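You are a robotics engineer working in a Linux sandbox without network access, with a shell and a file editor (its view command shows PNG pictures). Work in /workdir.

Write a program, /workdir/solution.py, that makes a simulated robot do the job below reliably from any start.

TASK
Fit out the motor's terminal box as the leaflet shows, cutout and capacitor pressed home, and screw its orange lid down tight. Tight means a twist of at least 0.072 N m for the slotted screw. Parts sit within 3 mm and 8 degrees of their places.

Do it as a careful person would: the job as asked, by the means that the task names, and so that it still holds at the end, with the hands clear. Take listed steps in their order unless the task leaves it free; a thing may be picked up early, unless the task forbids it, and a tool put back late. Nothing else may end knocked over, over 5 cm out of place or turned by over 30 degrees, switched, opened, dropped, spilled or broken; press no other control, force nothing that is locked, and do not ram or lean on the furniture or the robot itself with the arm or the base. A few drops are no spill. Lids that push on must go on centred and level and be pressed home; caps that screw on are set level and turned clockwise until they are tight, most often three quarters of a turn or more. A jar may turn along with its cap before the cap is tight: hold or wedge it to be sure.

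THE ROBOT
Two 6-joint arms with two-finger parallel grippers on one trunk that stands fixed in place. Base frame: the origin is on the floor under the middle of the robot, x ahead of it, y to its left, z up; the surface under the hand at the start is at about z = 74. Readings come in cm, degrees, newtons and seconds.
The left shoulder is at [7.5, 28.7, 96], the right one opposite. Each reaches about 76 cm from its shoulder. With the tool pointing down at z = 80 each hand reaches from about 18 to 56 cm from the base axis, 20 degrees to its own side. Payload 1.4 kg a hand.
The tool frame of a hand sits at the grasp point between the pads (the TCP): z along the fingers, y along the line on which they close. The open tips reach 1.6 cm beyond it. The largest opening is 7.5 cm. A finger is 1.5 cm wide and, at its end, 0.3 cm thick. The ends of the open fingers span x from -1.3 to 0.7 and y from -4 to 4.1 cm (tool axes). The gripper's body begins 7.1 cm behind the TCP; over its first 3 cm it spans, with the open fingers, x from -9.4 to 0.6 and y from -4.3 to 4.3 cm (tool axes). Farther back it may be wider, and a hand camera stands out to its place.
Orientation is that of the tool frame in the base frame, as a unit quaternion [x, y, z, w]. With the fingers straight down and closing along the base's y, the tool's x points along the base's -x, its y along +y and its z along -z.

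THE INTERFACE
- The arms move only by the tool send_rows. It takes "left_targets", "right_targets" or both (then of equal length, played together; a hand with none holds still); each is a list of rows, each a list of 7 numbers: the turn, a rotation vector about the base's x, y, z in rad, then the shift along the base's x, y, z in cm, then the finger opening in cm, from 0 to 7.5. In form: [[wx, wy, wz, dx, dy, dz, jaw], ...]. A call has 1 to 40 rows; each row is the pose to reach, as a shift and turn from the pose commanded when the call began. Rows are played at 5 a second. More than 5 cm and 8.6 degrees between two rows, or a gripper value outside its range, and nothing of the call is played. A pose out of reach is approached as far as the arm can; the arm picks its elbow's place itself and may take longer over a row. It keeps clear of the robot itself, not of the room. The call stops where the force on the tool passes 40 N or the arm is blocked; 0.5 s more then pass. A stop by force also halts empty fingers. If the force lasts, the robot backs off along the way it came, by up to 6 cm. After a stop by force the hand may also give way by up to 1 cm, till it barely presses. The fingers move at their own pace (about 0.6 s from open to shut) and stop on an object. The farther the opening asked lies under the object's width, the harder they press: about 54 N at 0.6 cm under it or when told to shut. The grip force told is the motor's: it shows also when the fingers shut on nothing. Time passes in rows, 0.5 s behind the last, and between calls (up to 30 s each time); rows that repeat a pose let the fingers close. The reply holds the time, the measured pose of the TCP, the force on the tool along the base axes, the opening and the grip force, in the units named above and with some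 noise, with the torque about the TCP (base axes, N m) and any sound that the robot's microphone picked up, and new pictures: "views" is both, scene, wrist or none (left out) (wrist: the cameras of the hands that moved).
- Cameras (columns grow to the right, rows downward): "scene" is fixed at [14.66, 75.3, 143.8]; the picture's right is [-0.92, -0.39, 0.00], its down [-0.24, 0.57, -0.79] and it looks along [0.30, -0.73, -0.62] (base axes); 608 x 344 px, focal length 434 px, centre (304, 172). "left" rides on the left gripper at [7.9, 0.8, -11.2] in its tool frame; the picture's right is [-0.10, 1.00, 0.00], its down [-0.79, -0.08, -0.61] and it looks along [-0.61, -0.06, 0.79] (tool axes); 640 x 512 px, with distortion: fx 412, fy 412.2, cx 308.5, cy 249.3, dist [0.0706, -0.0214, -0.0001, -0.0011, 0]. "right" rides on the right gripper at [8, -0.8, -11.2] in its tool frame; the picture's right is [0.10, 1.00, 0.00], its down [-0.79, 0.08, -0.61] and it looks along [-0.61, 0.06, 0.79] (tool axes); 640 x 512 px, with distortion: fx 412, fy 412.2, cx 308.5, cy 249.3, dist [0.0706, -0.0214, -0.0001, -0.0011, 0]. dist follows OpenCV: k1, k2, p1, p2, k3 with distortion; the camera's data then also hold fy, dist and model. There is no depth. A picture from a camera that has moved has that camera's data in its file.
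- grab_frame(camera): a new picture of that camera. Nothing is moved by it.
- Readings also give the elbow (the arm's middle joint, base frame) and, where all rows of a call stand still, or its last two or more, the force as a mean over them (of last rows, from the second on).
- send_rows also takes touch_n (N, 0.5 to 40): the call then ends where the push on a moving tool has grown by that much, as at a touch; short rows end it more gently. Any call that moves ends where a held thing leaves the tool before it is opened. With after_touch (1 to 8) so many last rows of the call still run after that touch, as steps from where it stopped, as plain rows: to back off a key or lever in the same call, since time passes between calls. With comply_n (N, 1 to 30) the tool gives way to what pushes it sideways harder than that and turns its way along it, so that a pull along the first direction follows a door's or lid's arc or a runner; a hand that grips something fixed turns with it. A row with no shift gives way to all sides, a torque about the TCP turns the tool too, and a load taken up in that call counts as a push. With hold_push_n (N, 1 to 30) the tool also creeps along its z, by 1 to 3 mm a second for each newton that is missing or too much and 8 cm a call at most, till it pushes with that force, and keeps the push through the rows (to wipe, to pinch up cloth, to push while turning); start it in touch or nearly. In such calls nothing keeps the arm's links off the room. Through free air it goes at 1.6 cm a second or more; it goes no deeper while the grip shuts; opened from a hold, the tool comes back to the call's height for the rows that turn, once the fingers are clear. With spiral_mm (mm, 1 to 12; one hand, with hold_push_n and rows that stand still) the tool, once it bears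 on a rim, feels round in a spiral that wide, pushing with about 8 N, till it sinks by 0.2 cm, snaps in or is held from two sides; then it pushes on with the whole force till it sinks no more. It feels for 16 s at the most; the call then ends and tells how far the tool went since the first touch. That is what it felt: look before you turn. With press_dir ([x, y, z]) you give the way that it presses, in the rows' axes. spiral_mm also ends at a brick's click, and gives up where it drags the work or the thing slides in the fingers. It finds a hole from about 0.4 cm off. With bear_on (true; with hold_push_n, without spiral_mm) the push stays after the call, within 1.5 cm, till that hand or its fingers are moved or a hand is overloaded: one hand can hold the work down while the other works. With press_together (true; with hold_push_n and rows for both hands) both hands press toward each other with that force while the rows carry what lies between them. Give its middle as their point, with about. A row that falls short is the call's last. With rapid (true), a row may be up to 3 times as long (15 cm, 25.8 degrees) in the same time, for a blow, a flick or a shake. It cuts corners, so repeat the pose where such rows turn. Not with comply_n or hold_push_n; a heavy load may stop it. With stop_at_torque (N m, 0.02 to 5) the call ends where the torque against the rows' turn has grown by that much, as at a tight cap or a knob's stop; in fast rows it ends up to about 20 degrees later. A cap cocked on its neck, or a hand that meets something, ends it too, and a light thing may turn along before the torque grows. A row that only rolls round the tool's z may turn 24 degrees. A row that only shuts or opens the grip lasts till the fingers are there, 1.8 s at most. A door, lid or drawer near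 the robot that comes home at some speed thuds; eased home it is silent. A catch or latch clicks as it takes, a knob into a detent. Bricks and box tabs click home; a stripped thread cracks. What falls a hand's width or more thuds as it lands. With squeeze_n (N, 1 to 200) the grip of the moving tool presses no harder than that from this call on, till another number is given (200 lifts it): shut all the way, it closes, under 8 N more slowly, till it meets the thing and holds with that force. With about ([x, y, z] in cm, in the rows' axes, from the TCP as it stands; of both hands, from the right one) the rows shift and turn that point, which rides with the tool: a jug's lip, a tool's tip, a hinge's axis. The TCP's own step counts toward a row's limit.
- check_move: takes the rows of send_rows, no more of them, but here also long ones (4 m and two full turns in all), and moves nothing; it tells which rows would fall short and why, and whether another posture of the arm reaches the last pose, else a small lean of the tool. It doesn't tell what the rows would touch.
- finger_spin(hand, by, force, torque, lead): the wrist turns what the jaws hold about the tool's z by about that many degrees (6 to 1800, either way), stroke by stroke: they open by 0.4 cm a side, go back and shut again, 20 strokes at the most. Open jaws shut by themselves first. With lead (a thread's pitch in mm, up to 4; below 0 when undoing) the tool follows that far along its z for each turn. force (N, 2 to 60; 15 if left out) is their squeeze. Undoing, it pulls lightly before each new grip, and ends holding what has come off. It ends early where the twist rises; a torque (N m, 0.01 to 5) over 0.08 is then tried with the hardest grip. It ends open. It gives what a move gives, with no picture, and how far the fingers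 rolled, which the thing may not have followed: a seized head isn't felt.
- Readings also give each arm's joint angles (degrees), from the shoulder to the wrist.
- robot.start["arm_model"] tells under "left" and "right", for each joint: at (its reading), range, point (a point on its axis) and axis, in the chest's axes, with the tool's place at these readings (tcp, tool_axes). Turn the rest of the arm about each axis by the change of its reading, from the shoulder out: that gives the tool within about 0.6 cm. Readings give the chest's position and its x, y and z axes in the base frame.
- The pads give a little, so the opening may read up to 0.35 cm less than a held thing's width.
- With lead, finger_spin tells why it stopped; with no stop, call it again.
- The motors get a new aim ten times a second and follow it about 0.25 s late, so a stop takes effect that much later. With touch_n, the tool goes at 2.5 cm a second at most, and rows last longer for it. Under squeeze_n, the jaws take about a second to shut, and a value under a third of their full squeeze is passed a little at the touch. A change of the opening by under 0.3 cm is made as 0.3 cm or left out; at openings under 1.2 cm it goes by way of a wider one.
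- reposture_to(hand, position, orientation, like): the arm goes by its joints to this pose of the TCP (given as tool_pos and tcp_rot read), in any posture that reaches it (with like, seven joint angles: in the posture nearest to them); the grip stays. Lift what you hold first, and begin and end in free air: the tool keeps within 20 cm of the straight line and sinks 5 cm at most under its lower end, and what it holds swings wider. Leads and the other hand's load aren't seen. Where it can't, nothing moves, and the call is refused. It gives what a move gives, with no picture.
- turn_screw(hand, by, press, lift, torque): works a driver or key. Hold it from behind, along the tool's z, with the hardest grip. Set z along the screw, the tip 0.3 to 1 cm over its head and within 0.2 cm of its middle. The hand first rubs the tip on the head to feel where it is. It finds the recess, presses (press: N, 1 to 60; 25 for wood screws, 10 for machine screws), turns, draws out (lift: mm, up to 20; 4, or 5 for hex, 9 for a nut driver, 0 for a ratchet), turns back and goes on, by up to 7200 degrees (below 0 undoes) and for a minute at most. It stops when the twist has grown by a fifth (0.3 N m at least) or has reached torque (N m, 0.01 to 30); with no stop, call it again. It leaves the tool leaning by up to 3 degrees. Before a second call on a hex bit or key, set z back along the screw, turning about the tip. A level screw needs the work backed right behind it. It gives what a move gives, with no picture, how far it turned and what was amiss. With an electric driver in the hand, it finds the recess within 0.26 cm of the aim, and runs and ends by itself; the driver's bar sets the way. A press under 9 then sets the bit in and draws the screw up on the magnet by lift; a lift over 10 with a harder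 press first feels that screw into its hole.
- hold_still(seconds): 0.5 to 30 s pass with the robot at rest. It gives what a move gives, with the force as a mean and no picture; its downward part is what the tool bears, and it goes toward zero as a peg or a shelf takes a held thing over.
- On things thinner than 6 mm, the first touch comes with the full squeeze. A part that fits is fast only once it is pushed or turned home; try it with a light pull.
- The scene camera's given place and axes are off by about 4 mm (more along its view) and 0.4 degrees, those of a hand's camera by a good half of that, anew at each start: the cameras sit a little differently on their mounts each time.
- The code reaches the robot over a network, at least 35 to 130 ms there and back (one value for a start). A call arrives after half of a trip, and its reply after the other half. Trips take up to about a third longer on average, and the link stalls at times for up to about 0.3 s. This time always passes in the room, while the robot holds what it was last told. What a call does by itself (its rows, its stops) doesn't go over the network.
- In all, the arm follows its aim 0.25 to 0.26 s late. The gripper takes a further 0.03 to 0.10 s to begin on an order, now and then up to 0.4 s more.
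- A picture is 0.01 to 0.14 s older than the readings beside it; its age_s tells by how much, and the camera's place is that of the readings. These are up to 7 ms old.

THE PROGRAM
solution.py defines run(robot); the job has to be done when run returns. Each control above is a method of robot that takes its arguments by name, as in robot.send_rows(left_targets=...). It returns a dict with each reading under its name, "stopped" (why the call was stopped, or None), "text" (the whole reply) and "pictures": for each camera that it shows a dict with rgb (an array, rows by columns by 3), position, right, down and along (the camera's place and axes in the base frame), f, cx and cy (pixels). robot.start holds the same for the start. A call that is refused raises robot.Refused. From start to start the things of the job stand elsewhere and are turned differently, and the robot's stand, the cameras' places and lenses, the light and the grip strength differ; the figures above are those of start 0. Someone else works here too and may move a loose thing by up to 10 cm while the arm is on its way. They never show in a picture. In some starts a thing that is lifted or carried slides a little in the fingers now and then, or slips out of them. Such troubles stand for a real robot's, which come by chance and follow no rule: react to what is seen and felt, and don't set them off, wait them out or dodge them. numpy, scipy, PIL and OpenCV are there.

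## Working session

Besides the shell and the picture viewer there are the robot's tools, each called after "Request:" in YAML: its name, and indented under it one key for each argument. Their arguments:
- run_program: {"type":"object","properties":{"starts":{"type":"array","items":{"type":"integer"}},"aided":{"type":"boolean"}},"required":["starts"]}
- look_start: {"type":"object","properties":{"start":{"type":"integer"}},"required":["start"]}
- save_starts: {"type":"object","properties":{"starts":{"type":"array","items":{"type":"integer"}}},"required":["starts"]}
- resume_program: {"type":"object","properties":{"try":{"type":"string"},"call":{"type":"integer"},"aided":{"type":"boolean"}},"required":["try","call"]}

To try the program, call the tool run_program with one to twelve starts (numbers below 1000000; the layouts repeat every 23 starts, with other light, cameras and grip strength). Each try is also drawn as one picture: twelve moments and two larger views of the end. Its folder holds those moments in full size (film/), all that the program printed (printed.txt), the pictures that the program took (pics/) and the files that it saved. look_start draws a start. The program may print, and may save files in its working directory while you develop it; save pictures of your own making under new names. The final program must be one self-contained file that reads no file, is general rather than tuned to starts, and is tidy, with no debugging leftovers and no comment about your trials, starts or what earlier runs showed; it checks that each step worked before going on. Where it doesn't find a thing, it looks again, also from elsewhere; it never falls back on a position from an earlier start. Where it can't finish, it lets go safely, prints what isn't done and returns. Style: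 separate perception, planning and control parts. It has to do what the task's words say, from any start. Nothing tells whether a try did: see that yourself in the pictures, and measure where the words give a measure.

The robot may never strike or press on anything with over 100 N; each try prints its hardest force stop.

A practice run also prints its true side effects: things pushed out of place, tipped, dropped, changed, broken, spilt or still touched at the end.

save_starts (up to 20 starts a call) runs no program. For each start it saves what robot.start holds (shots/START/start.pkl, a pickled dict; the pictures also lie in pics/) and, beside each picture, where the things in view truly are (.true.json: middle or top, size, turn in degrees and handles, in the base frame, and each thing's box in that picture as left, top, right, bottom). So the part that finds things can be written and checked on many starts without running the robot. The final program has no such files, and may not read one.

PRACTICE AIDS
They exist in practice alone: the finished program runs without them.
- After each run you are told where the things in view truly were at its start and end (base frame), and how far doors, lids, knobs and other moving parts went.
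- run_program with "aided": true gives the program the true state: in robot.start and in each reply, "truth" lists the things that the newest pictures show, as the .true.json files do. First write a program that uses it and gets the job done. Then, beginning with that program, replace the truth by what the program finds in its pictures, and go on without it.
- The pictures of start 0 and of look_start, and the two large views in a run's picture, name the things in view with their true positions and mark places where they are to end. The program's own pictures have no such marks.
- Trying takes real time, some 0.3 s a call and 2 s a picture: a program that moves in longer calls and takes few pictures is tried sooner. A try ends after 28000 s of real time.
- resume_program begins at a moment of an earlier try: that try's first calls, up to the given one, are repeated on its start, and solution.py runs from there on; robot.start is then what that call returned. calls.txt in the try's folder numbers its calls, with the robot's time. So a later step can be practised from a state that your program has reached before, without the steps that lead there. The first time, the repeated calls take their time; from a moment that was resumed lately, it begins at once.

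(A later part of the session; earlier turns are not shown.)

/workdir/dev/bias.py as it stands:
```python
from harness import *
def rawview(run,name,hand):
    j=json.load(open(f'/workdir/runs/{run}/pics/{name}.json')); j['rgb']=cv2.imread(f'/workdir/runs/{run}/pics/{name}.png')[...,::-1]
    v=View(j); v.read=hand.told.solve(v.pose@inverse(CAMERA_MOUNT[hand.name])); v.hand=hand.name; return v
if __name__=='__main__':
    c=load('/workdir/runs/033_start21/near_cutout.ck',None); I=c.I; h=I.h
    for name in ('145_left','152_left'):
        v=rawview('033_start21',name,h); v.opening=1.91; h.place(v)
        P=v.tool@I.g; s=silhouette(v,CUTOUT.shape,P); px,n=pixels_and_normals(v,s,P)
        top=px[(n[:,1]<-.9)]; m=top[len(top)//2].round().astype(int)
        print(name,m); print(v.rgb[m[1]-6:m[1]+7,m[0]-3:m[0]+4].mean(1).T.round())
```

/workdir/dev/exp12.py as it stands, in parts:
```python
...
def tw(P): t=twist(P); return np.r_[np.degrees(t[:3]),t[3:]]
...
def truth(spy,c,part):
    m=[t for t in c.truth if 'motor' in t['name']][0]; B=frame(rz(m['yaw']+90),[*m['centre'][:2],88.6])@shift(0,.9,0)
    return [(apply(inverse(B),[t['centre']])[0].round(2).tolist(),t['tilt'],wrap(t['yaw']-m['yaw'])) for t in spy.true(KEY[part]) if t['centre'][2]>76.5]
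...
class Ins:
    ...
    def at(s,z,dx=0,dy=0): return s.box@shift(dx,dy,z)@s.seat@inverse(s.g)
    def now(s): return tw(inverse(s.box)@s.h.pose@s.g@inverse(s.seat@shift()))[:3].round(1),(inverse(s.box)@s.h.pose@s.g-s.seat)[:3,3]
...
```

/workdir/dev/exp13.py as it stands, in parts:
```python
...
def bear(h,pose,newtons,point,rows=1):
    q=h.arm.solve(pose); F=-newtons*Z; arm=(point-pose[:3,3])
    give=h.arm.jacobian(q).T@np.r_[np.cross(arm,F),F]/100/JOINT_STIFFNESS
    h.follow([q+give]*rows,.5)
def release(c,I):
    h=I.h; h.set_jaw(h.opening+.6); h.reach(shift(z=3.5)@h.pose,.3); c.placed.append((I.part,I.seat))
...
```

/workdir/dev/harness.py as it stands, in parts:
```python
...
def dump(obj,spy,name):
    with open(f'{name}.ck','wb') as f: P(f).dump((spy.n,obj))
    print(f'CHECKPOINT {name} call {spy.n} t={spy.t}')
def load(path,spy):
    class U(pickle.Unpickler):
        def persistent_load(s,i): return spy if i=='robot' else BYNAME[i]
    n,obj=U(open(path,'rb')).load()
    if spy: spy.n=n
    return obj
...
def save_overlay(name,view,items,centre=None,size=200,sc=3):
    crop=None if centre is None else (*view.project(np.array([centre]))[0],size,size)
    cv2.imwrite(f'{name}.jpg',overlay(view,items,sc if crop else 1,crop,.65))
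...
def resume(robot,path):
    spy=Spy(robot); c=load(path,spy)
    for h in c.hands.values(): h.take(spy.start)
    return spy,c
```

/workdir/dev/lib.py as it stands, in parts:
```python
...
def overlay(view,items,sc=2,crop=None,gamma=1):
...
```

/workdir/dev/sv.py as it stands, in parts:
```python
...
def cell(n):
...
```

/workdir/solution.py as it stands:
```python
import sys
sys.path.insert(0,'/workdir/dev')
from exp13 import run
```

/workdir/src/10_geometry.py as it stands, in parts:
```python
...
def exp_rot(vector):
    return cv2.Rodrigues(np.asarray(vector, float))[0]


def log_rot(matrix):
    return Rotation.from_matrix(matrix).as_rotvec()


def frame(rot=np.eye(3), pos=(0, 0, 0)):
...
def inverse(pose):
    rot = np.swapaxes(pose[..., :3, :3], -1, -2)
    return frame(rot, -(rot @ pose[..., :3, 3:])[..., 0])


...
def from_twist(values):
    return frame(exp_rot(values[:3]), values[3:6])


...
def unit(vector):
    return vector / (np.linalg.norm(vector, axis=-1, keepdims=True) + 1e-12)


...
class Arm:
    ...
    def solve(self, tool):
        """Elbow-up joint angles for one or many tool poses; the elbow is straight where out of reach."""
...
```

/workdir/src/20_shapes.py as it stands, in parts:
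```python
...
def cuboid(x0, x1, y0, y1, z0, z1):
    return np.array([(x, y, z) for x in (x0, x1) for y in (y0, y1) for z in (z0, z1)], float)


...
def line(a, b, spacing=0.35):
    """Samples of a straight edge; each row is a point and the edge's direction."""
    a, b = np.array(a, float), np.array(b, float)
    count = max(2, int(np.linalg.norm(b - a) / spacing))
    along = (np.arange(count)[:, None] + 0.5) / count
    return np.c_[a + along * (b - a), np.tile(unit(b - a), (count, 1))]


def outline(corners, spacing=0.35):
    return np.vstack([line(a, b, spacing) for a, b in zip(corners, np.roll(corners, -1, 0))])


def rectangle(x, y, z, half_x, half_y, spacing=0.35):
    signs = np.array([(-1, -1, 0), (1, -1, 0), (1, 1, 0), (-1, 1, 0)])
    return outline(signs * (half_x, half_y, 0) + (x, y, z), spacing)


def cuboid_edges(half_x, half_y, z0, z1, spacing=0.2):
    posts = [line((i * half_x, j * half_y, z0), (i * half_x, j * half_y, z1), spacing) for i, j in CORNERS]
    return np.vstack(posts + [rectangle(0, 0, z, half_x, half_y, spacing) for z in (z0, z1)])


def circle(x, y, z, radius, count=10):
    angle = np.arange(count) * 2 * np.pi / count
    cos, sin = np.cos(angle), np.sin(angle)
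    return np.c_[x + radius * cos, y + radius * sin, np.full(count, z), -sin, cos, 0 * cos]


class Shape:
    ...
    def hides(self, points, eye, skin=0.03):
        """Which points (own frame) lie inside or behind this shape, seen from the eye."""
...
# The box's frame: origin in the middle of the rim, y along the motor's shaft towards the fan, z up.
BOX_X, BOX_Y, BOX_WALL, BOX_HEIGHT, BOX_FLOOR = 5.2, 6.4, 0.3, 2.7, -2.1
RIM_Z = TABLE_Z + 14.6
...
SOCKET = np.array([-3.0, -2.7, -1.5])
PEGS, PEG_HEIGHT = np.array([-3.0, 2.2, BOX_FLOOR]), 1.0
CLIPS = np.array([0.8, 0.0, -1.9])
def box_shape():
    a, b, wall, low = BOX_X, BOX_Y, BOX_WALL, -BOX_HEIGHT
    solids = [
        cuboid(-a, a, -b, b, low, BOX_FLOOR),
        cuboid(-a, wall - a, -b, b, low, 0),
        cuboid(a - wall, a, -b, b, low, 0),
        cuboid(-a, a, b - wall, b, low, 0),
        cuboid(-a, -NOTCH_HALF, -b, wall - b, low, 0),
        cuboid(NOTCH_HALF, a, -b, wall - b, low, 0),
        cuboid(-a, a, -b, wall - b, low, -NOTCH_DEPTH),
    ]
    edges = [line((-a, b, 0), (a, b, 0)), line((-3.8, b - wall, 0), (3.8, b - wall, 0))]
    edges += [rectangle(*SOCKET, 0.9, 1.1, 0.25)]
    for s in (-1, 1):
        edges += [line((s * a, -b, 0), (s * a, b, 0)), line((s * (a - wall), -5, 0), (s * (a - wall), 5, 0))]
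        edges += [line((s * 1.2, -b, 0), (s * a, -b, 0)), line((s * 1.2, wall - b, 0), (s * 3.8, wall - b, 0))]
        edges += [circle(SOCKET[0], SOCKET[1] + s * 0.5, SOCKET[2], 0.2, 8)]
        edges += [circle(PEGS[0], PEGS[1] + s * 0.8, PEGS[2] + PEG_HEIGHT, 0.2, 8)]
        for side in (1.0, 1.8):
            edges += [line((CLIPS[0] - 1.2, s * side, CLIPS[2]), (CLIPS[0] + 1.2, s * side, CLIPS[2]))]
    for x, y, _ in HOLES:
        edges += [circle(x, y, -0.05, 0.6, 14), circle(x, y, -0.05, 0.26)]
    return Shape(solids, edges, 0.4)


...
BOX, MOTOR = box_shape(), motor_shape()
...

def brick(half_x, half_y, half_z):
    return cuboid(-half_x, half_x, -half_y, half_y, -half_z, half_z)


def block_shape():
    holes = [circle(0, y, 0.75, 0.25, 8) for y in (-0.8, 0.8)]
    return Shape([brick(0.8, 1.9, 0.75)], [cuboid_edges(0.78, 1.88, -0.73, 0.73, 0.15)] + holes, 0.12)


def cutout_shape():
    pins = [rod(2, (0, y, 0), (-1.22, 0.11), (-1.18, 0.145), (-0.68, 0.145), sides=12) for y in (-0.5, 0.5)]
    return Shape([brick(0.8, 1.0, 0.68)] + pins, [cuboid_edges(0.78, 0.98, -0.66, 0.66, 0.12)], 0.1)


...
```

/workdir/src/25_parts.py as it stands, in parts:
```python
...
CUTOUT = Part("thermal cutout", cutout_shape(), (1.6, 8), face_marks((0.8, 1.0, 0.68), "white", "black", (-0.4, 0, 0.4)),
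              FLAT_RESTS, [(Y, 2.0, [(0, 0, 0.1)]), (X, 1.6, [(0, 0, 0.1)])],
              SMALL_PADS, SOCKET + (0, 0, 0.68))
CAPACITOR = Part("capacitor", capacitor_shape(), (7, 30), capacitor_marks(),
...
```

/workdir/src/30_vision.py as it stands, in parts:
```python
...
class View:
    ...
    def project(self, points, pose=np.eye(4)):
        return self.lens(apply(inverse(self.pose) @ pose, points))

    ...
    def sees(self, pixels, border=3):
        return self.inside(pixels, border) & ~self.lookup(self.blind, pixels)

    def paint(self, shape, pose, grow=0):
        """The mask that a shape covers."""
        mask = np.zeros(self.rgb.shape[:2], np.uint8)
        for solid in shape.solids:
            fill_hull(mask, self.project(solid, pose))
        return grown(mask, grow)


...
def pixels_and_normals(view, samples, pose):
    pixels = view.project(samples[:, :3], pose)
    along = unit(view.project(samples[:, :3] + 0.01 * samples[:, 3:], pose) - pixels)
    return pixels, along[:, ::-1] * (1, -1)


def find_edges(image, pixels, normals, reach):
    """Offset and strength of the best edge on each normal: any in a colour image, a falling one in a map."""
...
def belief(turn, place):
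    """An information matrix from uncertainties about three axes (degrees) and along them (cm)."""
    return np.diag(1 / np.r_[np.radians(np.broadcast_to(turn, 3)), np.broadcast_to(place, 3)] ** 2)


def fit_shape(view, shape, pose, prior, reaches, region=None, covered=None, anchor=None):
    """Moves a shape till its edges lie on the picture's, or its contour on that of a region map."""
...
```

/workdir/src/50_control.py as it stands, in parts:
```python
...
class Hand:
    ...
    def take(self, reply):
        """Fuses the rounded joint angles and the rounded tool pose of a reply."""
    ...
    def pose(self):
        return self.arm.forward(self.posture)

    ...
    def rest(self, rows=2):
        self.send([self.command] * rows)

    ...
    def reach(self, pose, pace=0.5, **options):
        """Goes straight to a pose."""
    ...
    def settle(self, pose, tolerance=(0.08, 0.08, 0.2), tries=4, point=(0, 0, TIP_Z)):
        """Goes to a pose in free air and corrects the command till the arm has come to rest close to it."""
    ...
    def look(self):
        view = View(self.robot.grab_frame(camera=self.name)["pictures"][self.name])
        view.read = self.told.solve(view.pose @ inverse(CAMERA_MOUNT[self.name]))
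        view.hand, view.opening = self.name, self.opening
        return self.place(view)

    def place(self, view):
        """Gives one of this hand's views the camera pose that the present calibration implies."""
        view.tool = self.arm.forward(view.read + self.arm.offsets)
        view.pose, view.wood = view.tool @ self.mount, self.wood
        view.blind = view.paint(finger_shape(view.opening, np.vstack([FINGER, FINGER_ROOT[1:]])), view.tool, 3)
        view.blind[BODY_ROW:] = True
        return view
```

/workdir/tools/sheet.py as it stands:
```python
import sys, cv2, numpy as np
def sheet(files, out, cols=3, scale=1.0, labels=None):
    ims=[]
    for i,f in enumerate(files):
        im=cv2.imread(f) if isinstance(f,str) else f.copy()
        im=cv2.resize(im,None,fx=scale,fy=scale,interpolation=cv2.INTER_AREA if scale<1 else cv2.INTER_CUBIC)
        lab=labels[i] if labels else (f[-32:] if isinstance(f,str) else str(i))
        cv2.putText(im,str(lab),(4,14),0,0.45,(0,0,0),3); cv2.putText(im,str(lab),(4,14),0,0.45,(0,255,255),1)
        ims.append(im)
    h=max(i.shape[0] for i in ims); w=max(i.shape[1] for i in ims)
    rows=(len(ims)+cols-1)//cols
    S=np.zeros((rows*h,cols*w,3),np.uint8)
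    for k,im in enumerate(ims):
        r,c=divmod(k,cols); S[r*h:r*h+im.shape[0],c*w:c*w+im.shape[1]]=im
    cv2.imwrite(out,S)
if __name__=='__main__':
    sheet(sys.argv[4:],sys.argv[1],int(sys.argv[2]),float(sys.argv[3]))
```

```bash
cd /workdir; cat > dev/exp14.py <<'E'
from exp13 import *
def seebox(I,name=None):
    v=I.h.look(); cov=v.paint(I.part.shape,v.tool@I.g,6)
    for p,q in I.c.placed: cov|=v.paint(p.shape,I.box@q,4)
    b=fit_shape(v,BOX,I.box,belief(1,.5),(8,5,3,2,2),covered=cov); d=tw(inverse(I.box)@b.pose); I.box=b.pose
    print('   see',round(b.share,2),d[3:],'now',*I.now(),truth(I.spy,I.c,I.part))
    if name: save_overlay(f'{I.spy.n}_{name}',v,[(BOX,b.pose),(I.part.shape,v.tool@I.g)],(v.tool@I.g)[:3,3],240,2)
    return v
def deepen(I,v,height):
    P=v.tool@I.g; ray=unit(P[:3,3]-v.pose[:3,3]); rb=I.box[:3,:3].T@ray; d=(height-I.now()[1][2])/rb[2]
    I.g=inverse(v.tool)@frame(P[:3,:3],P[:3,3]+d*ray); print('   deepen',round(d,2),I.g[:3,3],'now',*I.now())
def run(robot):
    try:
        spy,c=resume(robot,'/workdir/runs/033_start21/near_cutout.ck'); I=c.I; h=I.h; I.spy=spy; e=.54
        I.g[:3,:3]=I.g[:3,:3]@np.eye(3); T=inverse(I.g); 
        R=I.g[:3,:3]; I.g[:3,:3]=exp_rot(np.radians([0,-3.3,0]))@R
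        for k in range(4):
            h.settle(I.at(e+.35),(.04,.04,.15),5); print(' aim',*I.now())
            h.reach(I.at(e-.7),.15); h.rest(1); print(' down',*I.now(),h.force); v=seebox(I,'down')
            if k==0: deepen(I,v,e)
            elif I.now()[1][2]<e-.12: break
        for f in (5,10,15,20,25,30):
            z=I.now()[1][2]
            bear(h,I.at(max(z-.2,-.1)),f,(I.box@I.seat)[:3,3],2); print(' push',f,*I.now(),h.force,h.opening); seebox(I)
        bear(h,I.at(I.now()[1][2]),0,np.zeros(3),2); print(' eased',*I.now(),h.force); seebox(I,'eased')
        release(c,I); seebox(I,'left'); dump(c,spy,'cut')
    except Exception: traceback.print_exc()
E
sed -i 's/exp13/exp14/' solution.py
```

```text
(no output)
```

Request:
resume_program:
  try: "033_start21"
  call: 123
  aided: true

```text
start 21: the program ran to its end; ended at 285 s after 44 calls; force stops 0; side effects: none; picture: runs/034_start21/film.png
truly, at the start (base frame, cm): terminal block middle [35.3, -4.7, 74.7], turned 57.0 degrees; cable grommet middle [60.9, -0.5, 74.9], turned -66.0 degrees; hooded box lid middle [53.5, -24.4, 75.7], turned 87.0 degrees; thermal cutout middle [44.0, 25.9, 74.9], turned -80.0 degrees; run capacitor middle [36.7, 2.8, 75.5], turned -24.0 degrees; slotted screw middle [50.6, 20.2, 74.3], turned 167.0 degrees; slotted screw middle [48.7, -13.8, 74.4], turned 91.0 degrees; slotted screw middle [35.9, -10.8, 74.3], turned 177.0 degrees; slotted screw middle [52.6, -9.1, 74.4], turned 43.0 degrees; blue wound pole middle [40.1, -40.0, 76.8], turned 0.0 degrees; open pump motor middle [50.5, 4.1, 81.3], turned -90.0 degrees; blue wound pole middle [47.1, -40.0, 76.8], turned 0.0 degrees; cross screwdriver middle [57.7, -40.5, 84.8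], turned -107.0 degrees; yellow wound pole middle [40.1, -47.0, 76.8], turned 0.0 degrees; yellow wound pole middle [47.1, -47.0, 76.8], turned 0.0 degrees; red wound pole middle [40.1, -54.0, 76.8], turned 0.0 degrees
truly, at the end (base frame, cm): terminal block middle [47.5, 7.1, 87.1], turned 90.0 degrees; cable grommet middle [60.9, -0.5, 74.9], turned -66.0 degrees; hooded box lid middle [53.5, -24.4, 75.7], turned 87.0 degrees; thermal cutout middle [46.6, 2.3, 87.9], turned -90.0 degrees; run capacitor middle [36.7, 2.8, 75.5], turned -24.0 degrees; slotted screw middle [50.6, 20.2, 74.3], turned 167.0 degrees; slotted screw middle [48.7, -13.8, 74.4], turned 91.0 degrees; slotted screw middle [35.9, -10.8, 74.3], turned 177.0 degrees; slotted screw middle [52.6, -9.1, 74.4], turned 43.0 degrees; open pump motor middle [50.5, 4.1, 81.3], turned -90.0 degrees; flat screwdriver middle [60.0, 28.2, 85.3], turned -86.0 degrees; leaflet middle [80.0, 2.8, 87.3], turned -106.0 degrees; yellow wound pole middle [40.1, -47.0, 76.8], turned 0.0 degrees; blue wound pole middle [40.1, -40.0, 76.8], turned 0.0 degrees; red wound pole middle [40.1, -54.0, 76.8], turned 0.0 degrees; yellow wound pole middle [47.1, -47.0, 76.8], turned 0.0 degrees
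 aim [ 0.1 -0.   0.3] [0.03 0.02 0.81]
 down [-0.2 -0.3  0.3] [ 0.21 -0.09  0.21] [ 1.5 -1.2  2.5]
   see 0.72 [ 0.1   0.14 -0.01] now [-0.1 -0.2  0.1] [ 0.1  -0.23  0.22] [([-3.2, -2.9, -0.5], 0, 1.0)]
   deepen -0.46 [ 0.07 -0.    1.45] now [-0.1 -0.2  0.1] [-0.24 -0.21  0.54]
 aim [0.2 0.1 0. ] [0.04 0.22 0.88]
 down [-0.1 -0.3 -0.1] [ 0.04 -0.03  0.53] [ 0.3 -0.9  2.4]
   see 0.75 [ 0.02  0.   -0.13] now [0.6 0.7 0.8] [ 0.06 -0.07  0.68] [([-2.8, -2.6, -0.5], 0, 1.0)]
 aim [-0.2 -0.   0. ] [ 0.04 -0.    0.91]
 down [-0.3 -0.3 -0.1] [ 0.05 -0.03  0.71] [ 2.9 -1.9  4.5]
   see 0.74 [ 0.05  0.08 -0.01] now [-0.3 -0.3 -0.2] [-0.   -0.1   0.71] [([-2.9, -2.6, -0.5], 1, -1.0)]
 aim [0.  0.2 0.1] [ 0.01 -0.05  0.92]
 down [-0.3 -0.4  0. ] [ 0.01 -0.04  0.67] [ 2.3 -1.1  4.5]
   see 0.75 [-0.16 -0.11  0.12] now [-1.  -1.1 -0.7] [0.15 0.1  0.54] [([-2.9, -2.6, -0.5], 2, 0.0)]
 push 5 [-0.3  0.  -0.3] [ 0.1  -0.01  0.42] [-1.8  2.   3. ] 1.91
   see 0.77 [-0.1  -0.11 -0.1 ] now [-0.4 -0.2 -0.2] [0.21 0.09 0.51] [([-2.8, -2.6, -0.5], 0, 0.0)]
 push 10 [-0.6 -0.3 -0.1] [0.12 0.01 0.41] [ 0.4 -0.8 11.4] 1.91
   see 0.76 [-0.05 -0.09 -0.13] now [-0.6 -0.5 -0. ] [0.17 0.09 0.54] [([-2.8, -2.6, -0.5], 1, 0.0)]
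 push 15 [-0.4 -0.1  0. ] [0.14 0.06 0.4 ] [-0.8  0.8 14.2] 1.91
   see 0.79 [-0.04 -0.04 -0.15] now [-0.5 -0.3  0.1] [0.19 0.1  0.54] [([-2.8, -2.6, -0.5], 1, 0.0)]
 push 20 [-0.4 -0.2  0.2] [0.16 0.09 0.4 ] [ 0.1 -0.1 19.5] 1.91
   see 0.77 [-0.02  0.   -0.15] now [-0.5 -0.3  0.2] [0.18 0.09 0.54] [([-2.8, -2.6, -0.5], 1, 0.0)]
 push 25 [-0.2  0.1  0.2] [0.04 0.13 0.23] [ 0.7  0.5 24.1] 1.91
   see 0.57 [ 0.09 -0.07 -0.09] now [-0.  -0.2  0.4] [-0.04  0.19  0.3 ] [([-2.8, -2.6, -0.5], 1, 0.0)]
 push 30 [0.4 0.3 0.2] [-0.13  0.33 -0.31] [-3.4  1.9 27.1] 1.91
   see 0.31 [ 0.2  -0.08 -0.12] now [0.3 0.1 0.4] [-0.31  0.39 -0.2 ] [([-2.8, -2.6, -0.5], 1, 0.0)]
 eased [-0.  -0.9  0.2] [0.09 0.28 1.18] [-2.2  1.7  3.5]
   see 0.34 [0.08 0.01 0.21] now [1.2 2.  0.4] [0.04 0.25 1.07] [([-2.8, -2.7, -0.5], 0, 0.0)]
   see 0.6 [0.21 0.13 0.06] now [ 0.9  1.  -0.1] [-0.2   0.25  3.72] [([-3.9, -2.7, -0.7], 93, 0.0)]
CHECKPOINT cut call 167 t=285.0
```

```bash
cd /workdir; cat > tmp/t.py <<'E'
import sys; sys.path.insert(0,'dev')
from bias import *
c=load('/workdir/runs/033_start21/near_cutout.ck',None); I=c.I; h=I.h
v=rawview('033_start21','149_left',h); v.opening=1.91; h.place(v)
cov=v.paint(I.part.shape,v.tool@I.g,6)|v.paint(BLOCK.shape,I.box@BLOCK.seats[0],4)
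b=fit_shape(v,BOX,I.box,belief(1,.5),(12,8,5,3,2,2),covered=cov); print(b.share,b.count)
im=overlay(v,[(BOX,b.pose)],3,(400,170,470,330),.8); cv2.imwrite('tmp/a.png',im)
E
python tmp/t.py
```

```text
0.7722095671981777 339
```

View /workdir/tmp/a.png

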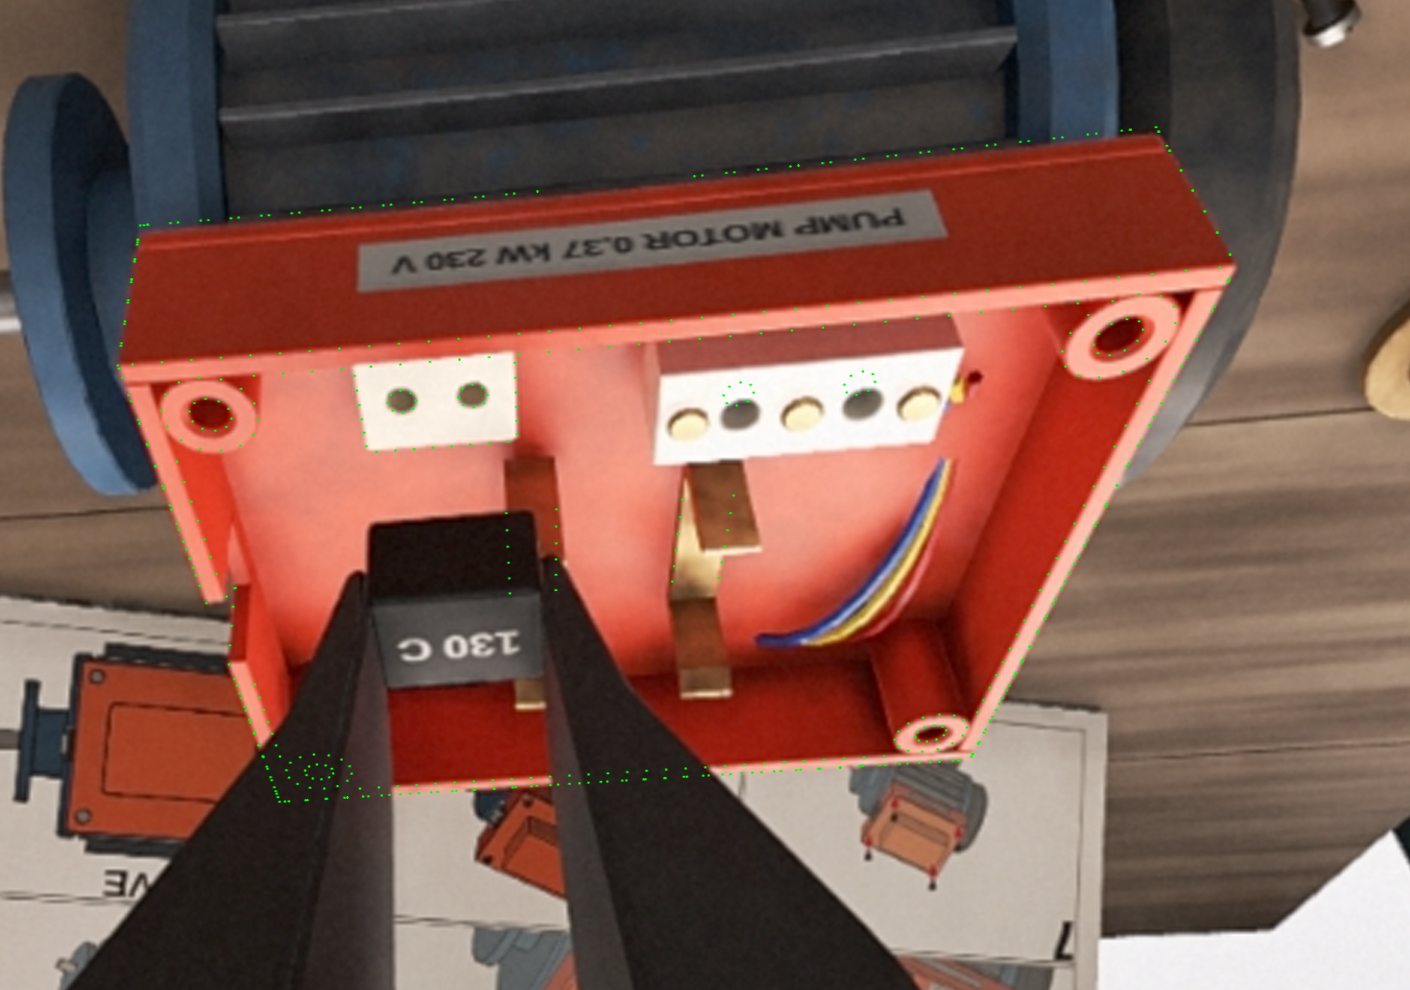

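```bash
cd /workdir; cat dev/sv.py; cat > dev/boxba.py <<'E'
from bias import *
import sv
P0=dict(a=5.2,b=6.4,wx=.3,wy=.3,H=2.6,hx=4.3,hy=5.5,bz=-.05,br=.6,hr=.26,sx=-3.,sy=-2.7,sz=-1.5,sa=.9,sb=1.1,sh=.5,sr=.2,px=-3.,py=2.2,pz=-1.1,pd=.8,pr=.2,n=.75,nd=1.6,
  l0=-3.4,l1=3.4,lz0=-1.8,lz1=-.7,cx=.8,c0=1.,c1=1.8,cz=-1.9,tx=1.8,tz=.5,fl=-2.1,ba=5.2,bb=6.4)
def L(a,b,n): 
    a,b=np.array(a,float),np.array(b,float); t=(np.arange(n)[:,None]+.5)/n; return np.c_[a+t*(b-a),np.tile(unit(b-a),(n,1))]
def groups(p):
    globals().update(p); G={}
    def add(k,e): G.setdefault(k,[]).append(e)
    add('rim',L((-a,b,0),(a,b,0),30)); add('in',L((-3.6,b-wy,0),(3.6,b-wy,0),20))
    for s in (-1,1):
        add('rim',L((s*a,-b,0),(s*a,b,0),36)); add('in',L((s*(a-wx),-4.8,0),(s*(a-wx),4.8,0),26))
        add('rim',L((s*1.,-b,0),(s*a,-b,0),12)); add('in',L((s*1.,wy-b,0),(s*3.6,wy-b,0),8))
        add('bot',L((s*ba,-b,-H),(s*ba,b,-H),36)); add('bot',L((-a,s*bb,-H),(a,s*bb,-H),30))
        for t in (-1,1):
            add('post',L((s*a,t*b,-2.2),(s*a,t*b,-.1),7)); add('boss',circle(s*hx,t*hy,bz,br,14)); add('hole',circle(s*hx,t*hy,bz,hr,10))
            add('clip',L((cx+t*tx,s*c0,tz),(cx+t*tx,s*c1,tz),4))
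        add('sock',L((sx+s*sa,sy-.9,sz),(sx+s*sa,sy+.9,sz),8)); add('sock',L((sx-.7,sy+s*sb,sz),(sx+.7,sy+s*sb,sz),7))
        add('shole',circle(sx,sy+s*sh,sz,sr,8)); add('peg',circle(px,py+s*pd,pz,pr,8))
        add('notch',L((s*n,-b,-1.3),(s*n,-b,-.2),5))
        for c in (c0,c1): add('foot',L((cx-1.,s*c,cz),(cx+1.,s*c,cz),6))
    add('notch',L((-.5,-b,-nd),(.5,-b,-nd),4))
    for y in (l0,l1): add('label',L((-a,y,-1.6),(-a,y,-.9),3))
    for z in (lz0,lz1): add('label',L((-a,-3,z),(-a,3,z),16))
    return {k:np.vstack(e) for k,e in G.items()}
def edges(p): G=groups(p); return np.vstack(list(G.values())),np.concatenate([[k]*len(e) for k,e in G.items()])
if __name__=='__main__':
    try: V=pickle.load(open('tmp/boxviews.pkl','rb'))
    except Exception:
        V=[]
        for n_ in sv.RUNS:
            c=sv.cell(n_)
            for v,f in c.sightings.items():
                if f and np.linalg.norm(f.pose[:3,3])<33:
                    w=copy.copy(v); V.append([w,v.pose@f.pose,n_])
        pickle.dump(V,open('tmp/boxviews.pkl','wb'))
    print(len(V)); p=dict(P0); keys=[k for k in p if k not in('a','b','fl')]
    for it,reach in enumerate((3,3,2,2,1.5,1.5,1.5)):
        E,names=edges(p); dE=[(edges({**p,k:p[k]+1e-3})[0]) for k in keys]; A=np.eye(len(keys))/.3**2; B=np.array([P0[k]-p[k] for k in keys])/.3**2; stats={}
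        for item in V:
            v,pose=item[:2]; eye=(inverse(pose)@v.pose)[:3,3]; px_,nr=pixels_and_normals(v,E,pose); ok=~BOX.hides(E[:,:3],eye,.06)&v.sees(px_)
            ok&=~((names=='bot')&(np.where(np.abs(E[:,3])>.5,eye[1]*np.sign(E[:,1])-6.4,eye[0]*np.sign(E[:,0])-5.2)<1.5))
            if ok.sum()<50: continue
            off,st=find_edges(v.image,px_[ok],nr[ok],reach); found=px_[ok]+off[:,None]*nr[ok]; N=nr[ok]; X_=E[ok,:3]; sc=max(.4,reach/4)
            for _ in range(4):
                now=v.project(X_,pose); miss=np.sum((found-now)*N,1); J=np.stack([np.sum((v.project(X_,pose@from_twist(s))-now)*N,1) for s in 1e-3*np.eye(6)],1)*1e3
                w=(st>5)*np.minimum(st/15,1)/(1+(miss/sc)**2); Hh=J.T@(J*w[:,None])+1e-3*np.eye(6); step=np.linalg.solve(Hh,J.T@(w*miss)); pose=pose@from_twist(step)
            item[1]=pose; now=v.project(X_,pose); miss=np.sum((found-now)*N,1)
            K=np.stack([np.sum((v.project(d[ok,:3],pose)-now)*N,1) for d in dE],1)*1e3; C=K.T@(J*w[:,None])
            A+=K.T@(K*w[:,None])-C@np.linalg.solve(Hh,C.T); B+=K.T@(w*miss)
            for k in set(names): m=names[ok]==k; stats.setdefault(k,[]).append(np.where(st[m]>5,np.abs(miss[m]),9))
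        d=np.linalg.solve(A,B)
        for k,x in zip(keys,d): p[k]+=1.3*x
        if it in(0,6): print({k:(round(float(np.mean(np.concatenate(s)<.6)),2)) for k,s in stats.items()})
    print({k:round(float(x),3) for k,x in p.items()}); pickle.dump((p,[i[1] for i in V]),open('tmp/boxp.pkl','wb'))
E
time python dev/boxba.py
```

```text
from harness import *
from sheet import sheet
RUNS={8:'027_start8',**{n:f'028_start{n}' for n in (1,2,3,5,6,9,14,18,19,21)}}
def cell(n):
    c=load(f'/workdir/runs/{RUNS[n]}/survey.ck',None)
    for h in c.hands.values():
        own=[v for v in c.views if v.hand==h.name]; h.wood=wood_colour(own,c.box)
        for v in own: h.place(v)
    m=[t for t in c.truth if 'motor' in t['name']][0]
    c.fix=c.box@inverse(frame(rz(m['yaw']+90),[*m['centre'][:2],88.6])@shift(0,.9,0))
    return c
86
{np.str_('foot'): 0.88, np.str_('boss'): 0.73, np.str_('clip'): 0.18, np.str_('sock'): 0.94, np.str_('bot'): 0.91, np.str_('shole'): 0.86, np.str_('notch'): 0.63, np.str_('peg'): 0.26, np.str_('post'): 0.73, np.str_('in'): 0.91, np.str_('hole'): 0.88, np.str_('label'): 0.15, np.str_('rim'): 0.93}
{np.str_('foot'): 0.88, np.str_('boss'): 0.79, np.str_('clip'): 0.59, np.str_('sock'): 0.95, np.str_('bot'): 0.95, np.str_('shole'): 0.92, np.str_('notch'): 0.63, np.str_('peg'): 0.77, np.str_('post'): 0.73, np.str_('in'): 0.92, np.str_('hole'): 0.87, np.str_('label'): 0.68, np.str_('rim'): 0.94}
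{'a': 5.2, 'b': 6.4, 'wx': 0.301, 'wy': 0.299, 'H': 2.491, 'hx': 4.29, 'hy': 5.49, 'bz': -0.03, 'br': 0.597, 'hr': 0.252, 'sx': -2.997, 'sy': -2.698, 'sz': -1.506, 'sa': 0.905, 'sb': 1.109, 'sh': 0.499, 'sr': 0.179, 'px': -2.937, 'py': 2.21, 'pz': -1.185, 'pd': 0.798, 'pr': 0.13, 'n': 0.745, 'nd': 1.596, 'l0': -3.5, 'l1': 3.513, 'lz0': -1.979, 'lz1': -0.983, 'cx': 0.768, 'c0': 1.007, 'c1': 1.791, 'cz': -1.907, 'tx': 1.824, 'tz': 0.155, 'fl': -2.1, 'ba': 5.219, 'bb': 6.411}
real	0m9.693s
user	0m8.976s
sys	0m0.732s
```

```bash
cd /workdir; python - <<'E'
s=open('src/20_shapes.py').read()
s=s.replace("5.2, 6.4, 0.3, 2.7, -2.1","5.2, 6.4, 0.3, 2.5, -2.1")
s=s.replace("""    edges += [rectangle(*SOCKET, 0.9, 1.1, 0.25)]
""","""    edges += [rectangle(*SOCKET, 0.9, 1.1, 0.15)]
    edges += [outline(np.array([(-a, -3.5, -2), (-a, 3.5, -2), (-a, 3.5, -1), (-a, -3.5, -1)]), 0.4)]
""")
s=s.replace("""        edges += [circle(SOCKET[0], SOCKET[1] + s * 0.5, SOCKET[2], 0.2, 8)]
        edges += [circle(PEGS[0], PEGS[1] + s * 0.8, PEGS[2] + PEG_HEIGHT, 0.2, 8)]
""","""        edges += [circle(SOCKET[0], SOCKET[1] + s * 0.5, SOCKET[2], 0.18, 10)]
""")
s=s.replace("circle(x, y, -0.05, 0.6, 14), circle(x, y, -0.05, 0.26)","circle(x, y, -0.03, 0.6, 14), circle(x, y, -0.03, 0.25)")
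s=s.replace("line((CLIPS[0] - 1.2, s * side, CLIPS[2]), (CLIPS[0] + 1.2, s * side, CLIPS[2]))","line((CLIPS[0] - 1, s * side, CLIPS[2]), (CLIPS[0] + 1, s * side, CLIPS[2]))")
open('src/20_shapes.py','w').write(s)
E
cat > tmp/t.py <<'E'
import sys; sys.path.insert(0,'dev')
from bias import *
from exp12 import tw
from sheet import sheet
c=load('/workdir/runs/033_start21/near_cutout.ck',None); I=c.I; h=I.h; box=I.box; ims=[]
I.g[:3,:3]=exp_rot(np.radians([0,-3.3,0]))@I.g[:3,:3]; I.g[:3,3]=(.07,0,1.45)
names=sorted(f[:-4] for f in os.listdir('runs/034_start21/pics') if f.endswith('png'))
for n in names[-12:-4]:
    v=rawview('034_start21',n,h); v.opening=1.91; h.place(v)
    cov=v.paint(I.part.shape,v.tool@I.g,6)|v.paint(BLOCK.shape,I.box@BLOCK.seats[0],4)
    b=fit_shape(v,BOX,box,belief(1,.5),(8,5,3,2,2),covered=cov); 
    f=fit_shape(v,CUTOUT.shape,v.tool@I.g,belief(.3,.2),(5,3,2,2))
    print(n,round(b.share,2),b.count,tw(inverse(I.box)@b.pose),'part',tw(inverse(b.pose@I.seat)@v.tool@I.g),(inverse(v.tool)@f.pose)[:3,3])
    ims.append(overlay(v,[(BOX,b.pose),(CUTOUT.shape,v.tool@I.g)],4,(350,180,110,110),.7))
sheet(ims[:4],'tmp/a.png',4,.8)
E
python tmp/t.py
```

```text
159_left 0.83 336 [-0.11 -0.25 -0.05 -0.    0.14  0.  ] part [-0.14  0.02  0.39 -0.16 -0.2   0.56] [ 0.17 -0.    1.4 ]
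168_left 0.89 355 [-0.16 -0.29 -0.25 -0.1  -0.06  0.03] part [-0.12  0.03  0.34  0.23  0.15  0.55] [-0.11 -0.01  1.76]
173_left 0.8 320 [-0.15 -0.26 -0.12 -0.05  0.02  0.01] part [-1.13 -0.94 -0.74  0.12  0.1   0.57] [-0.06 -0.01  1.69]
182_left 0.79 318 [-0.19 -0.24 -0.03 -0.01  0.12 -0.03] part [-1.18 -1.08 -0.58  0.14  0.11  0.56] [-0.08 -0.01  1.72]
184_left 0.67 273 [ 0.45  0.73  0.41  0.17  0.01 -0.19] part [-1.09 -0.88 -0.69 -0.14  0.12  0.6 ] [-0.06 -0.01  1.69]
186_left 0.5 197 [ 0.18  0.4  -0.01 -0.04  0.02 -0.07] part [-1.   -0.73 -0.2   0.04  0.01  0.36] [-0.04 -0.01  1.67]
188_left 0.4 157 [-0.11  0.23 -0.81 -0.1  -0.03 -0.14] part [-0.51 -0.23  0.61  0.09 -0.02  0.28] [-0.08 -0.01  1.71]
190_left 0.26 101 [ 0.13 -0.12 -0.04  0.12  0.09 -0.08] part [-0.73  0.22 -0.06 -0.19 -0.1   0.11] [-0.07 -0.01  1.7 ]
```

View /workdir/tmp/a.png

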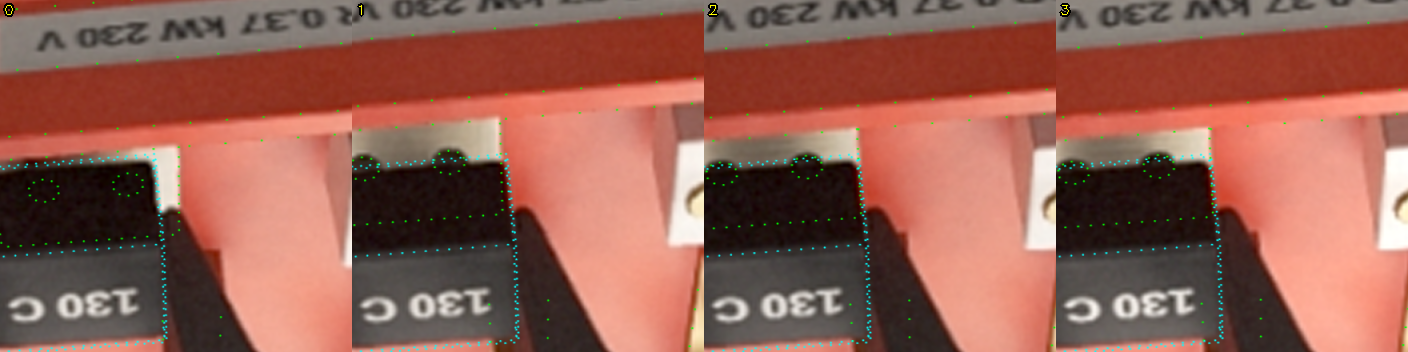

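```bash
cd /workdir; cat > tmp/t.py <<'E'
import sys; sys.path.insert(0,'dev')
from bias import *
from exp12 import tw
from sheet import sheet
def rbrick(hx,hy,hz,r):
    d=unit(np.array([(i,j,k) for i in (0,1,2) for j in (0,1,2) for k in (0,1,2) if max(i,j,k)==2],float))
    return np.vstack([(np.array([hx,hy,hz])-r+r*d)*s for s in cuboid(-1,1,-1,1,-1,1)])
c=load('/workdir/runs/033_start21/near_cutout.ck',None); I=c.I; h=I.h; box=I.box; ims=[]
I.g[:3,:3]=exp_rot(np.radians([0,-3.3,0]))@I.g[:3,:3]; I.g[:3,3]=(.07,0,1.45)
for r in (.04,.08,.12):
  for hz in (.68,.65):
    e=.293*r; S=Shape([rbrick(.8,1.,hz,r)],[cuboid_edges(.8-e,1-e,e-hz,hz-e,.12)],.1); out=[]
    for run,n in (('033','145'),('033','149'),('034','159'),('034','168')):
        v=rawview(run+'_start21',n+'_left',h); v.opening=1.91; h.place(v)
        f=fit_shape(v,S,v.tool@I.g,belief(3,.5),(5,3,2,2)); g=inverse(v.tool)@f.pose
        out.append(f'{g[[0,2],3]} {np.degrees(log_rot(g[:3,:3]@I.g[:3,:3].T))[1]:.1f} {f.share:.2f}')
    print(r,hz,*out)
E
python tmp/t.py; cd runs/033_start21; python - <<'E'
import cv2
a=cv2.imread('pics/145_left.png')[160:245,280:365]; b=cv2.imread('pics/149_left.png')[160:245,280:365]
import numpy as np
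f=lambda i:cv2.resize((255*(i/255.)**.5).astype('uint8'),None,fx=7,fy=7,interpolation=cv2.INTER_CUBIC)
cv2.imwrite('/workdir/tmp/a.png',np.hstack([f(a),f(b)]))
E
```

```text
0.04 0.68 [-0.23  1.95] -0.6 0.87 [-0.16  1.81] 3.0 0.99 [-0.21  1.91] -1.1 0.93 [-0.21  1.92] -1.3 0.91
0.04 0.65 [-0.06  1.66] 0.4 0.98 [0.01 1.54] 3.8 1.00 [-0.05  1.65] -0.2 1.00 [-0.05  1.65] -0.3 0.99
0.08 0.68 [-0.1   1.74] -0.5 0.97 [-0.04  1.62] 3.0 1.00 [-0.09  1.72] -1.1 0.98 [-0.09  1.71] -1.2 1.00
0.08 0.65 [0.05 1.49] 0.3 0.98 [0.07 1.43] 1.1 0.90 [0.06 1.47] -0.2 1.00 [0.05 1.48] -0.4 0.99
0.12 0.68 [0.01 1.55] -0.6 0.97 [0.08 1.43] 3.0 1.00 [0.02 1.54] -1.2 0.99 [0.02 1.54] -1.3 0.99
0.12 0.65 [0.17 1.29] 0.3 0.98 [0.19 1.24] 0.9 0.89 [0.18 1.27] -0.2 1.00 [0.17 1.29] -0.4 0.99
```

View /workdir/tmp/a.png

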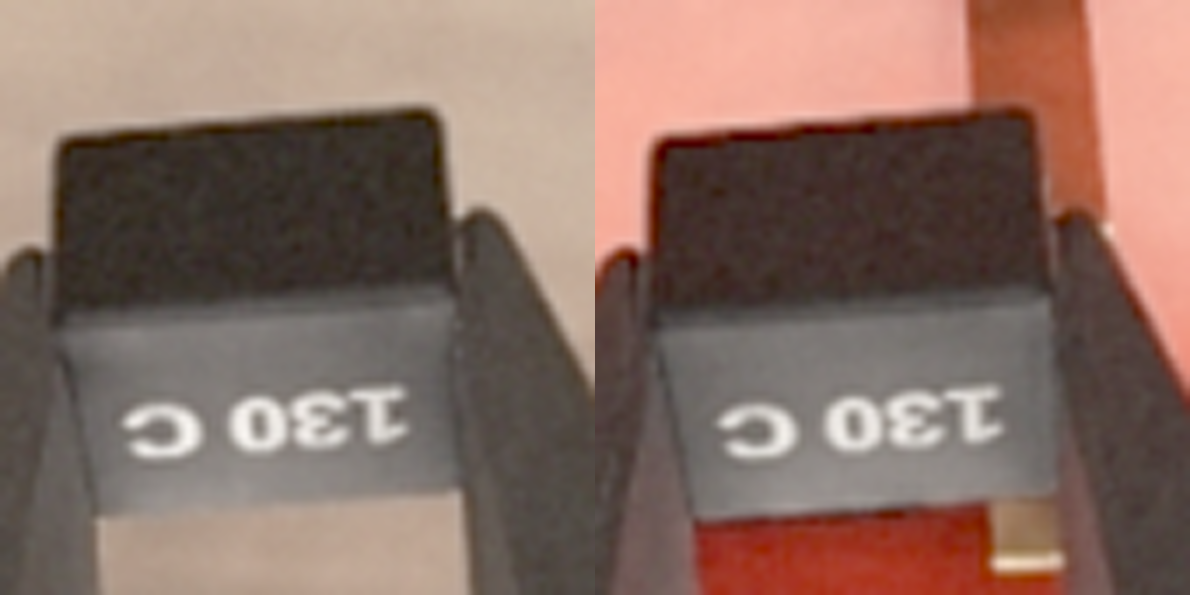

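```bash
cd /workdir; python - <<'E'
s=open('src/20_shapes.py').read()
s=s.replace('''def brick(half_x, half_y, half_z):
    return cuboid(-half_x, half_x, -half_y, half_y, -half_z, half_z)
''','''def brick(half_x, half_y, half_z, radius):
    """A cuboid with rounded edges, and the lines along the middles of these."""
    fan = unit(np.array([step for step in np.ndindex(2, 2, 2) if any(step)], float))
    corner = np.array([half_x, half_y, half_z]) - radius + radius * fan
    x, y, z = corner[-1] + 0.13 * radius
    return np.vstack([corner * signs for signs in cuboid(-1, 1, -1, 1, -1, 1)]), cuboid_edges(x, y, -z, z, 0.13)
''')
s=s.replace('''    holes = [circle(0, y, 0.75, 0.25, 8) for y in (-0.8, 0.8)]
    return Shape([brick(0.8, 1.9, 0.75)], [cuboid_edges(0.78, 1.88, -0.73, 0.73, 0.15)] + holes, 0.12)''','''    body, edges = brick(0.8, 1.9, 0.75, 0.03)
    return Shape([body], [edges] + [circle(0, y, 0.75, 0.25, 8) for y in (-0.8, 0.8)], 0.12)''')
s=s.replace('''(-1.22, 0.11), (-1.18, 0.145), (-0.68, 0.145), sides=12) for y in (-0.5, 0.5)]
    return Shape([brick(0.8, 1.0, 0.68)] + pins, [cuboid_edges(0.78, 0.98, -0.66, 0.66, 0.12)], 0.1)''','''(-1.25, 0.11), (-1.21, 0.145), (-0.65, 0.145), sides=12) for y in (-0.5, 0.5)]
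    body, edges = brick(0.8, 1.0, 0.65, 0.08)
    return Shape([body] + pins, [edges], 0.1)''')
open('src/20_shapes.py','w').write(s)
s=open('src/25_parts.py').read()
s=s.replace("(0.8, 1.0, 0.68)","(0.8, 1.0, 0.65)").replace("SOCKET + (0, 0, 0.68)","SOCKET + (0, 0, 0.65)")
open('src/25_parts.py','w').write(s)
E
cat > dev/exp15.py <<'E'
from exp14 import *
def run(robot):
    try:
        spy,c=resume(robot,'/workdir/runs/033_start21/near_cutout.ck'); I=c.I; h=I.h; I.spy=spy; e=.6
        I.g[:3,:3]=exp_rot(np.radians([0,-3.3,0]))@I.g[:3,:3]; I.g[:3,3]=(.05,0,1.48); I.seat[2,3]=-.85
        seebox(I)
        h.settle(I.at(e+.2,.15,.1),(.04,.04,.15),5); print(' aim',*I.now()); seebox(I)
        r=spy.send_rows(**{h.name+'_targets':[[0,0,0,0,0,0,0]]*2},hold_push_n=15,spiral_mm=4,press_dir=[0,0,-1]); h.take(r); print(r['text'][:600] if 0 else '',I.now(),h.force,r['time'])
        v=h.look(); b=fit_shape(v,BOX,I.box,belief(1,.5),(24,16,8,5,3,2,2),covered=v.paint(I.part.shape,v.tool@I.g,6)); I.box=b.pose; print(b.share,I.now(),truth(spy,c,CUTOUT))
    except Exception: traceback.print_exc()
E
sed -i 's/exp14/exp15/' solution.py
```

```text
(no output)
```

Request:
resume_program:
  try: "033_start21"
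  call: 123
  aided: true

```text
start 21: the program ran to its end; ended at 270 s after 7 calls; force stops 0; side effects: tb cutout is still touched; picture: runs/035_start21/film.png
truly, at the start (base frame, cm): terminal block middle [35.3, -4.7, 74.7], turned 57.0 degrees; cable grommet middle [60.9, -0.5, 74.9], turned -66.0 degrees; hooded box lid middle [53.5, -24.4, 75.7], turned 87.0 degrees; thermal cutout middle [44.0, 25.9, 74.9], turned -80.0 degrees; run capacitor middle [36.7, 2.8, 75.5], turned -24.0 degrees; slotted screw middle [50.6, 20.2, 74.3], turned 167.0 degrees; slotted screw middle [48.7, -13.8, 74.4], turned 91.0 degrees; slotted screw middle [35.9, -10.8, 74.3], turned 177.0 degrees; slotted screw middle [52.6, -9.1, 74.4], turned 43.0 degrees; blue wound pole middle [40.1, -40.0, 76.8], turned 0.0 degrees; open pump motor middle [50.5, 4.1, 81.3], turned -90.0 degrees; blue wound pole middle [47.1, -40.0, 76.8], turned 0.0 degrees; cross screwdriver middle [57.7, -40.5, 84.8], turned -107.0 degrees; yellow wound pole middle [40.1, -47.0, 76.8], turned 0.0 degrees; yellow wound pole middle [47.1, -47.0, 76.8], turned 0.0 degrees; red wound pole middle [40.1, -54.0, 76.8], turned 0.0 degrees
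truly, at the end (base frame, cm): terminal block middle [47.5, 7.1, 87.1], turned 90.0 degrees; cable grommet middle [60.9, -0.5, 74.9], turned -66.0 degrees; hooded box lid middle [53.5, -24.4, 75.7], turned 87.0 degrees; thermal cutout middle [47.6, 2.3, 87.6], turned -91.0 degrees; run capacitor middle [36.7, 2.8, 75.5], turned -24.0 degrees; slotted screw middle [50.6, 20.2, 74.3], turned 167.0 degrees; slotted screw middle [48.7, -13.8, 74.4], turned 91.0 degrees; slotted screw middle [35.9, -10.8, 74.3], turned 177.0 degrees; slotted screw middle [52.6, -9.1, 74.4], turned 43.0 degrees; open pump motor middle [50.5, 4.1, 81.3], turned -90.0 degrees; flat screwdriver middle [60.0, 28.2, 85.3], turned -86.0 degrees; leaflet middle [80.0, 2.8, 87.3], turned -106.0 degrees; yellow wound pole middle [40.1, -47.0, 76.8], turned 0.0 degrees; blue wound pole middle [40.1, -40.0, 76.8], turned 0.0 degrees; red wound pole middle [40.1, -54.0, 76.8], turned 0.0 degrees; yellow wound pole middle [47.1, -47.0, 76.8], turned 0.0 degrees
   see 0.87 [-0.13 -0.    0.02] now [ 0.2 -3.3  0. ] [-0.31  0.02  1.11] [([-3.4, -2.7, 0.0], 3, 0.0)]
 aim [ 0.1  0.1 -0.1] [0.13 0.14 0.84]
   see 0.83 [ 0.11  0.18 -0.07] now [-0.3 -0.7 -0.8] [-0.01 -0.    0.89] [([-3.0, -2.7, -0.3], 0, 0.0)]
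  [129 t=270.0] the left tool went since the first touch: [0.01, 0.03, -0.01]
 (array([-1.7, -1.2, -1.5]), array([ 0.18, -0.07, -0.07])) [-0.7  0.3 11.4] 270.0
0.8560975609756097 (array([-1.3, -0.5, -1.1]), array([ 0.16, -0.  ,  0.12])) [([-2.9, -2.7, -1.0], 1, -1.0)]
```

```bash
cd /workdir; cat > dev/exp15.py <<'E'
from exp14 import *
def see2(I):
    v=I.h.look(); cov=v.paint(I.part.shape,v.tool@I.g,6)
    for p,q in I.c.placed: cov|=v.paint(p.shape,I.box@q,4)
    b=fit_shape(v,BOX,I.box,belief(1,.5),(20,12,8,5,3,2,2),covered=cov); f=fit_shape(v,I.part.shape,v.tool@I.g,belief(2,.2),(5,3,2,2))
    print('   see',round(b.share,2),tw(inverse(b.pose@I.seat)@v.tool@I.g),'slip',tw(inverse(v.tool@I.g)@f.pose),truth(I.spy,I.c,I.part)); return b.pose
def run(robot):
    try:
        spy,c=resume(robot,'/workdir/runs/033_start21/near_cutout.ck'); I=c.I; h=I.h; I.spy=spy; e=.6
        I.g[:3,:3]=exp_rot(np.radians([0,-3.3,0]))@I.g[:3,:3]; I.g[:3,3]=(.05,0,1.48); I.seat[2,3]=-.85
        for dx,dy,mm in ((.25,0,5),(0,-.25,8),(-.2,.2,12)):
            h.lead*=0; h.settle(I.at(e+.5),(.1,.1,.2),3); I.box=see2(I)
            h.settle(I.at(e+.2,dx,dy),(.04,.04,.15),5); I.box=see2(I); t=spy.t
            r=spy.send_rows(**{h.name+'_targets':[[0,0,0,0,0,0,0]]*2},hold_push_n=8,spiral_mm=mm,press_dir=[0,0,-1]); h.take(r); print('spiral',*I.now(),h.force,round(spy.t-t,1)); see2(I)
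            print([l for l in r['text'].split('\n') if 'command' in l])
            r=spy.send_rows(**{h.name+'_targets':[[0,0,0,0,0,.5*k,0] for k in range(1,8)]}); h.take(r); h.command=h.read.copy(); print('up',*I.now())
    except Exception: traceback.print_exc()
E
```

```text
(no output)
```

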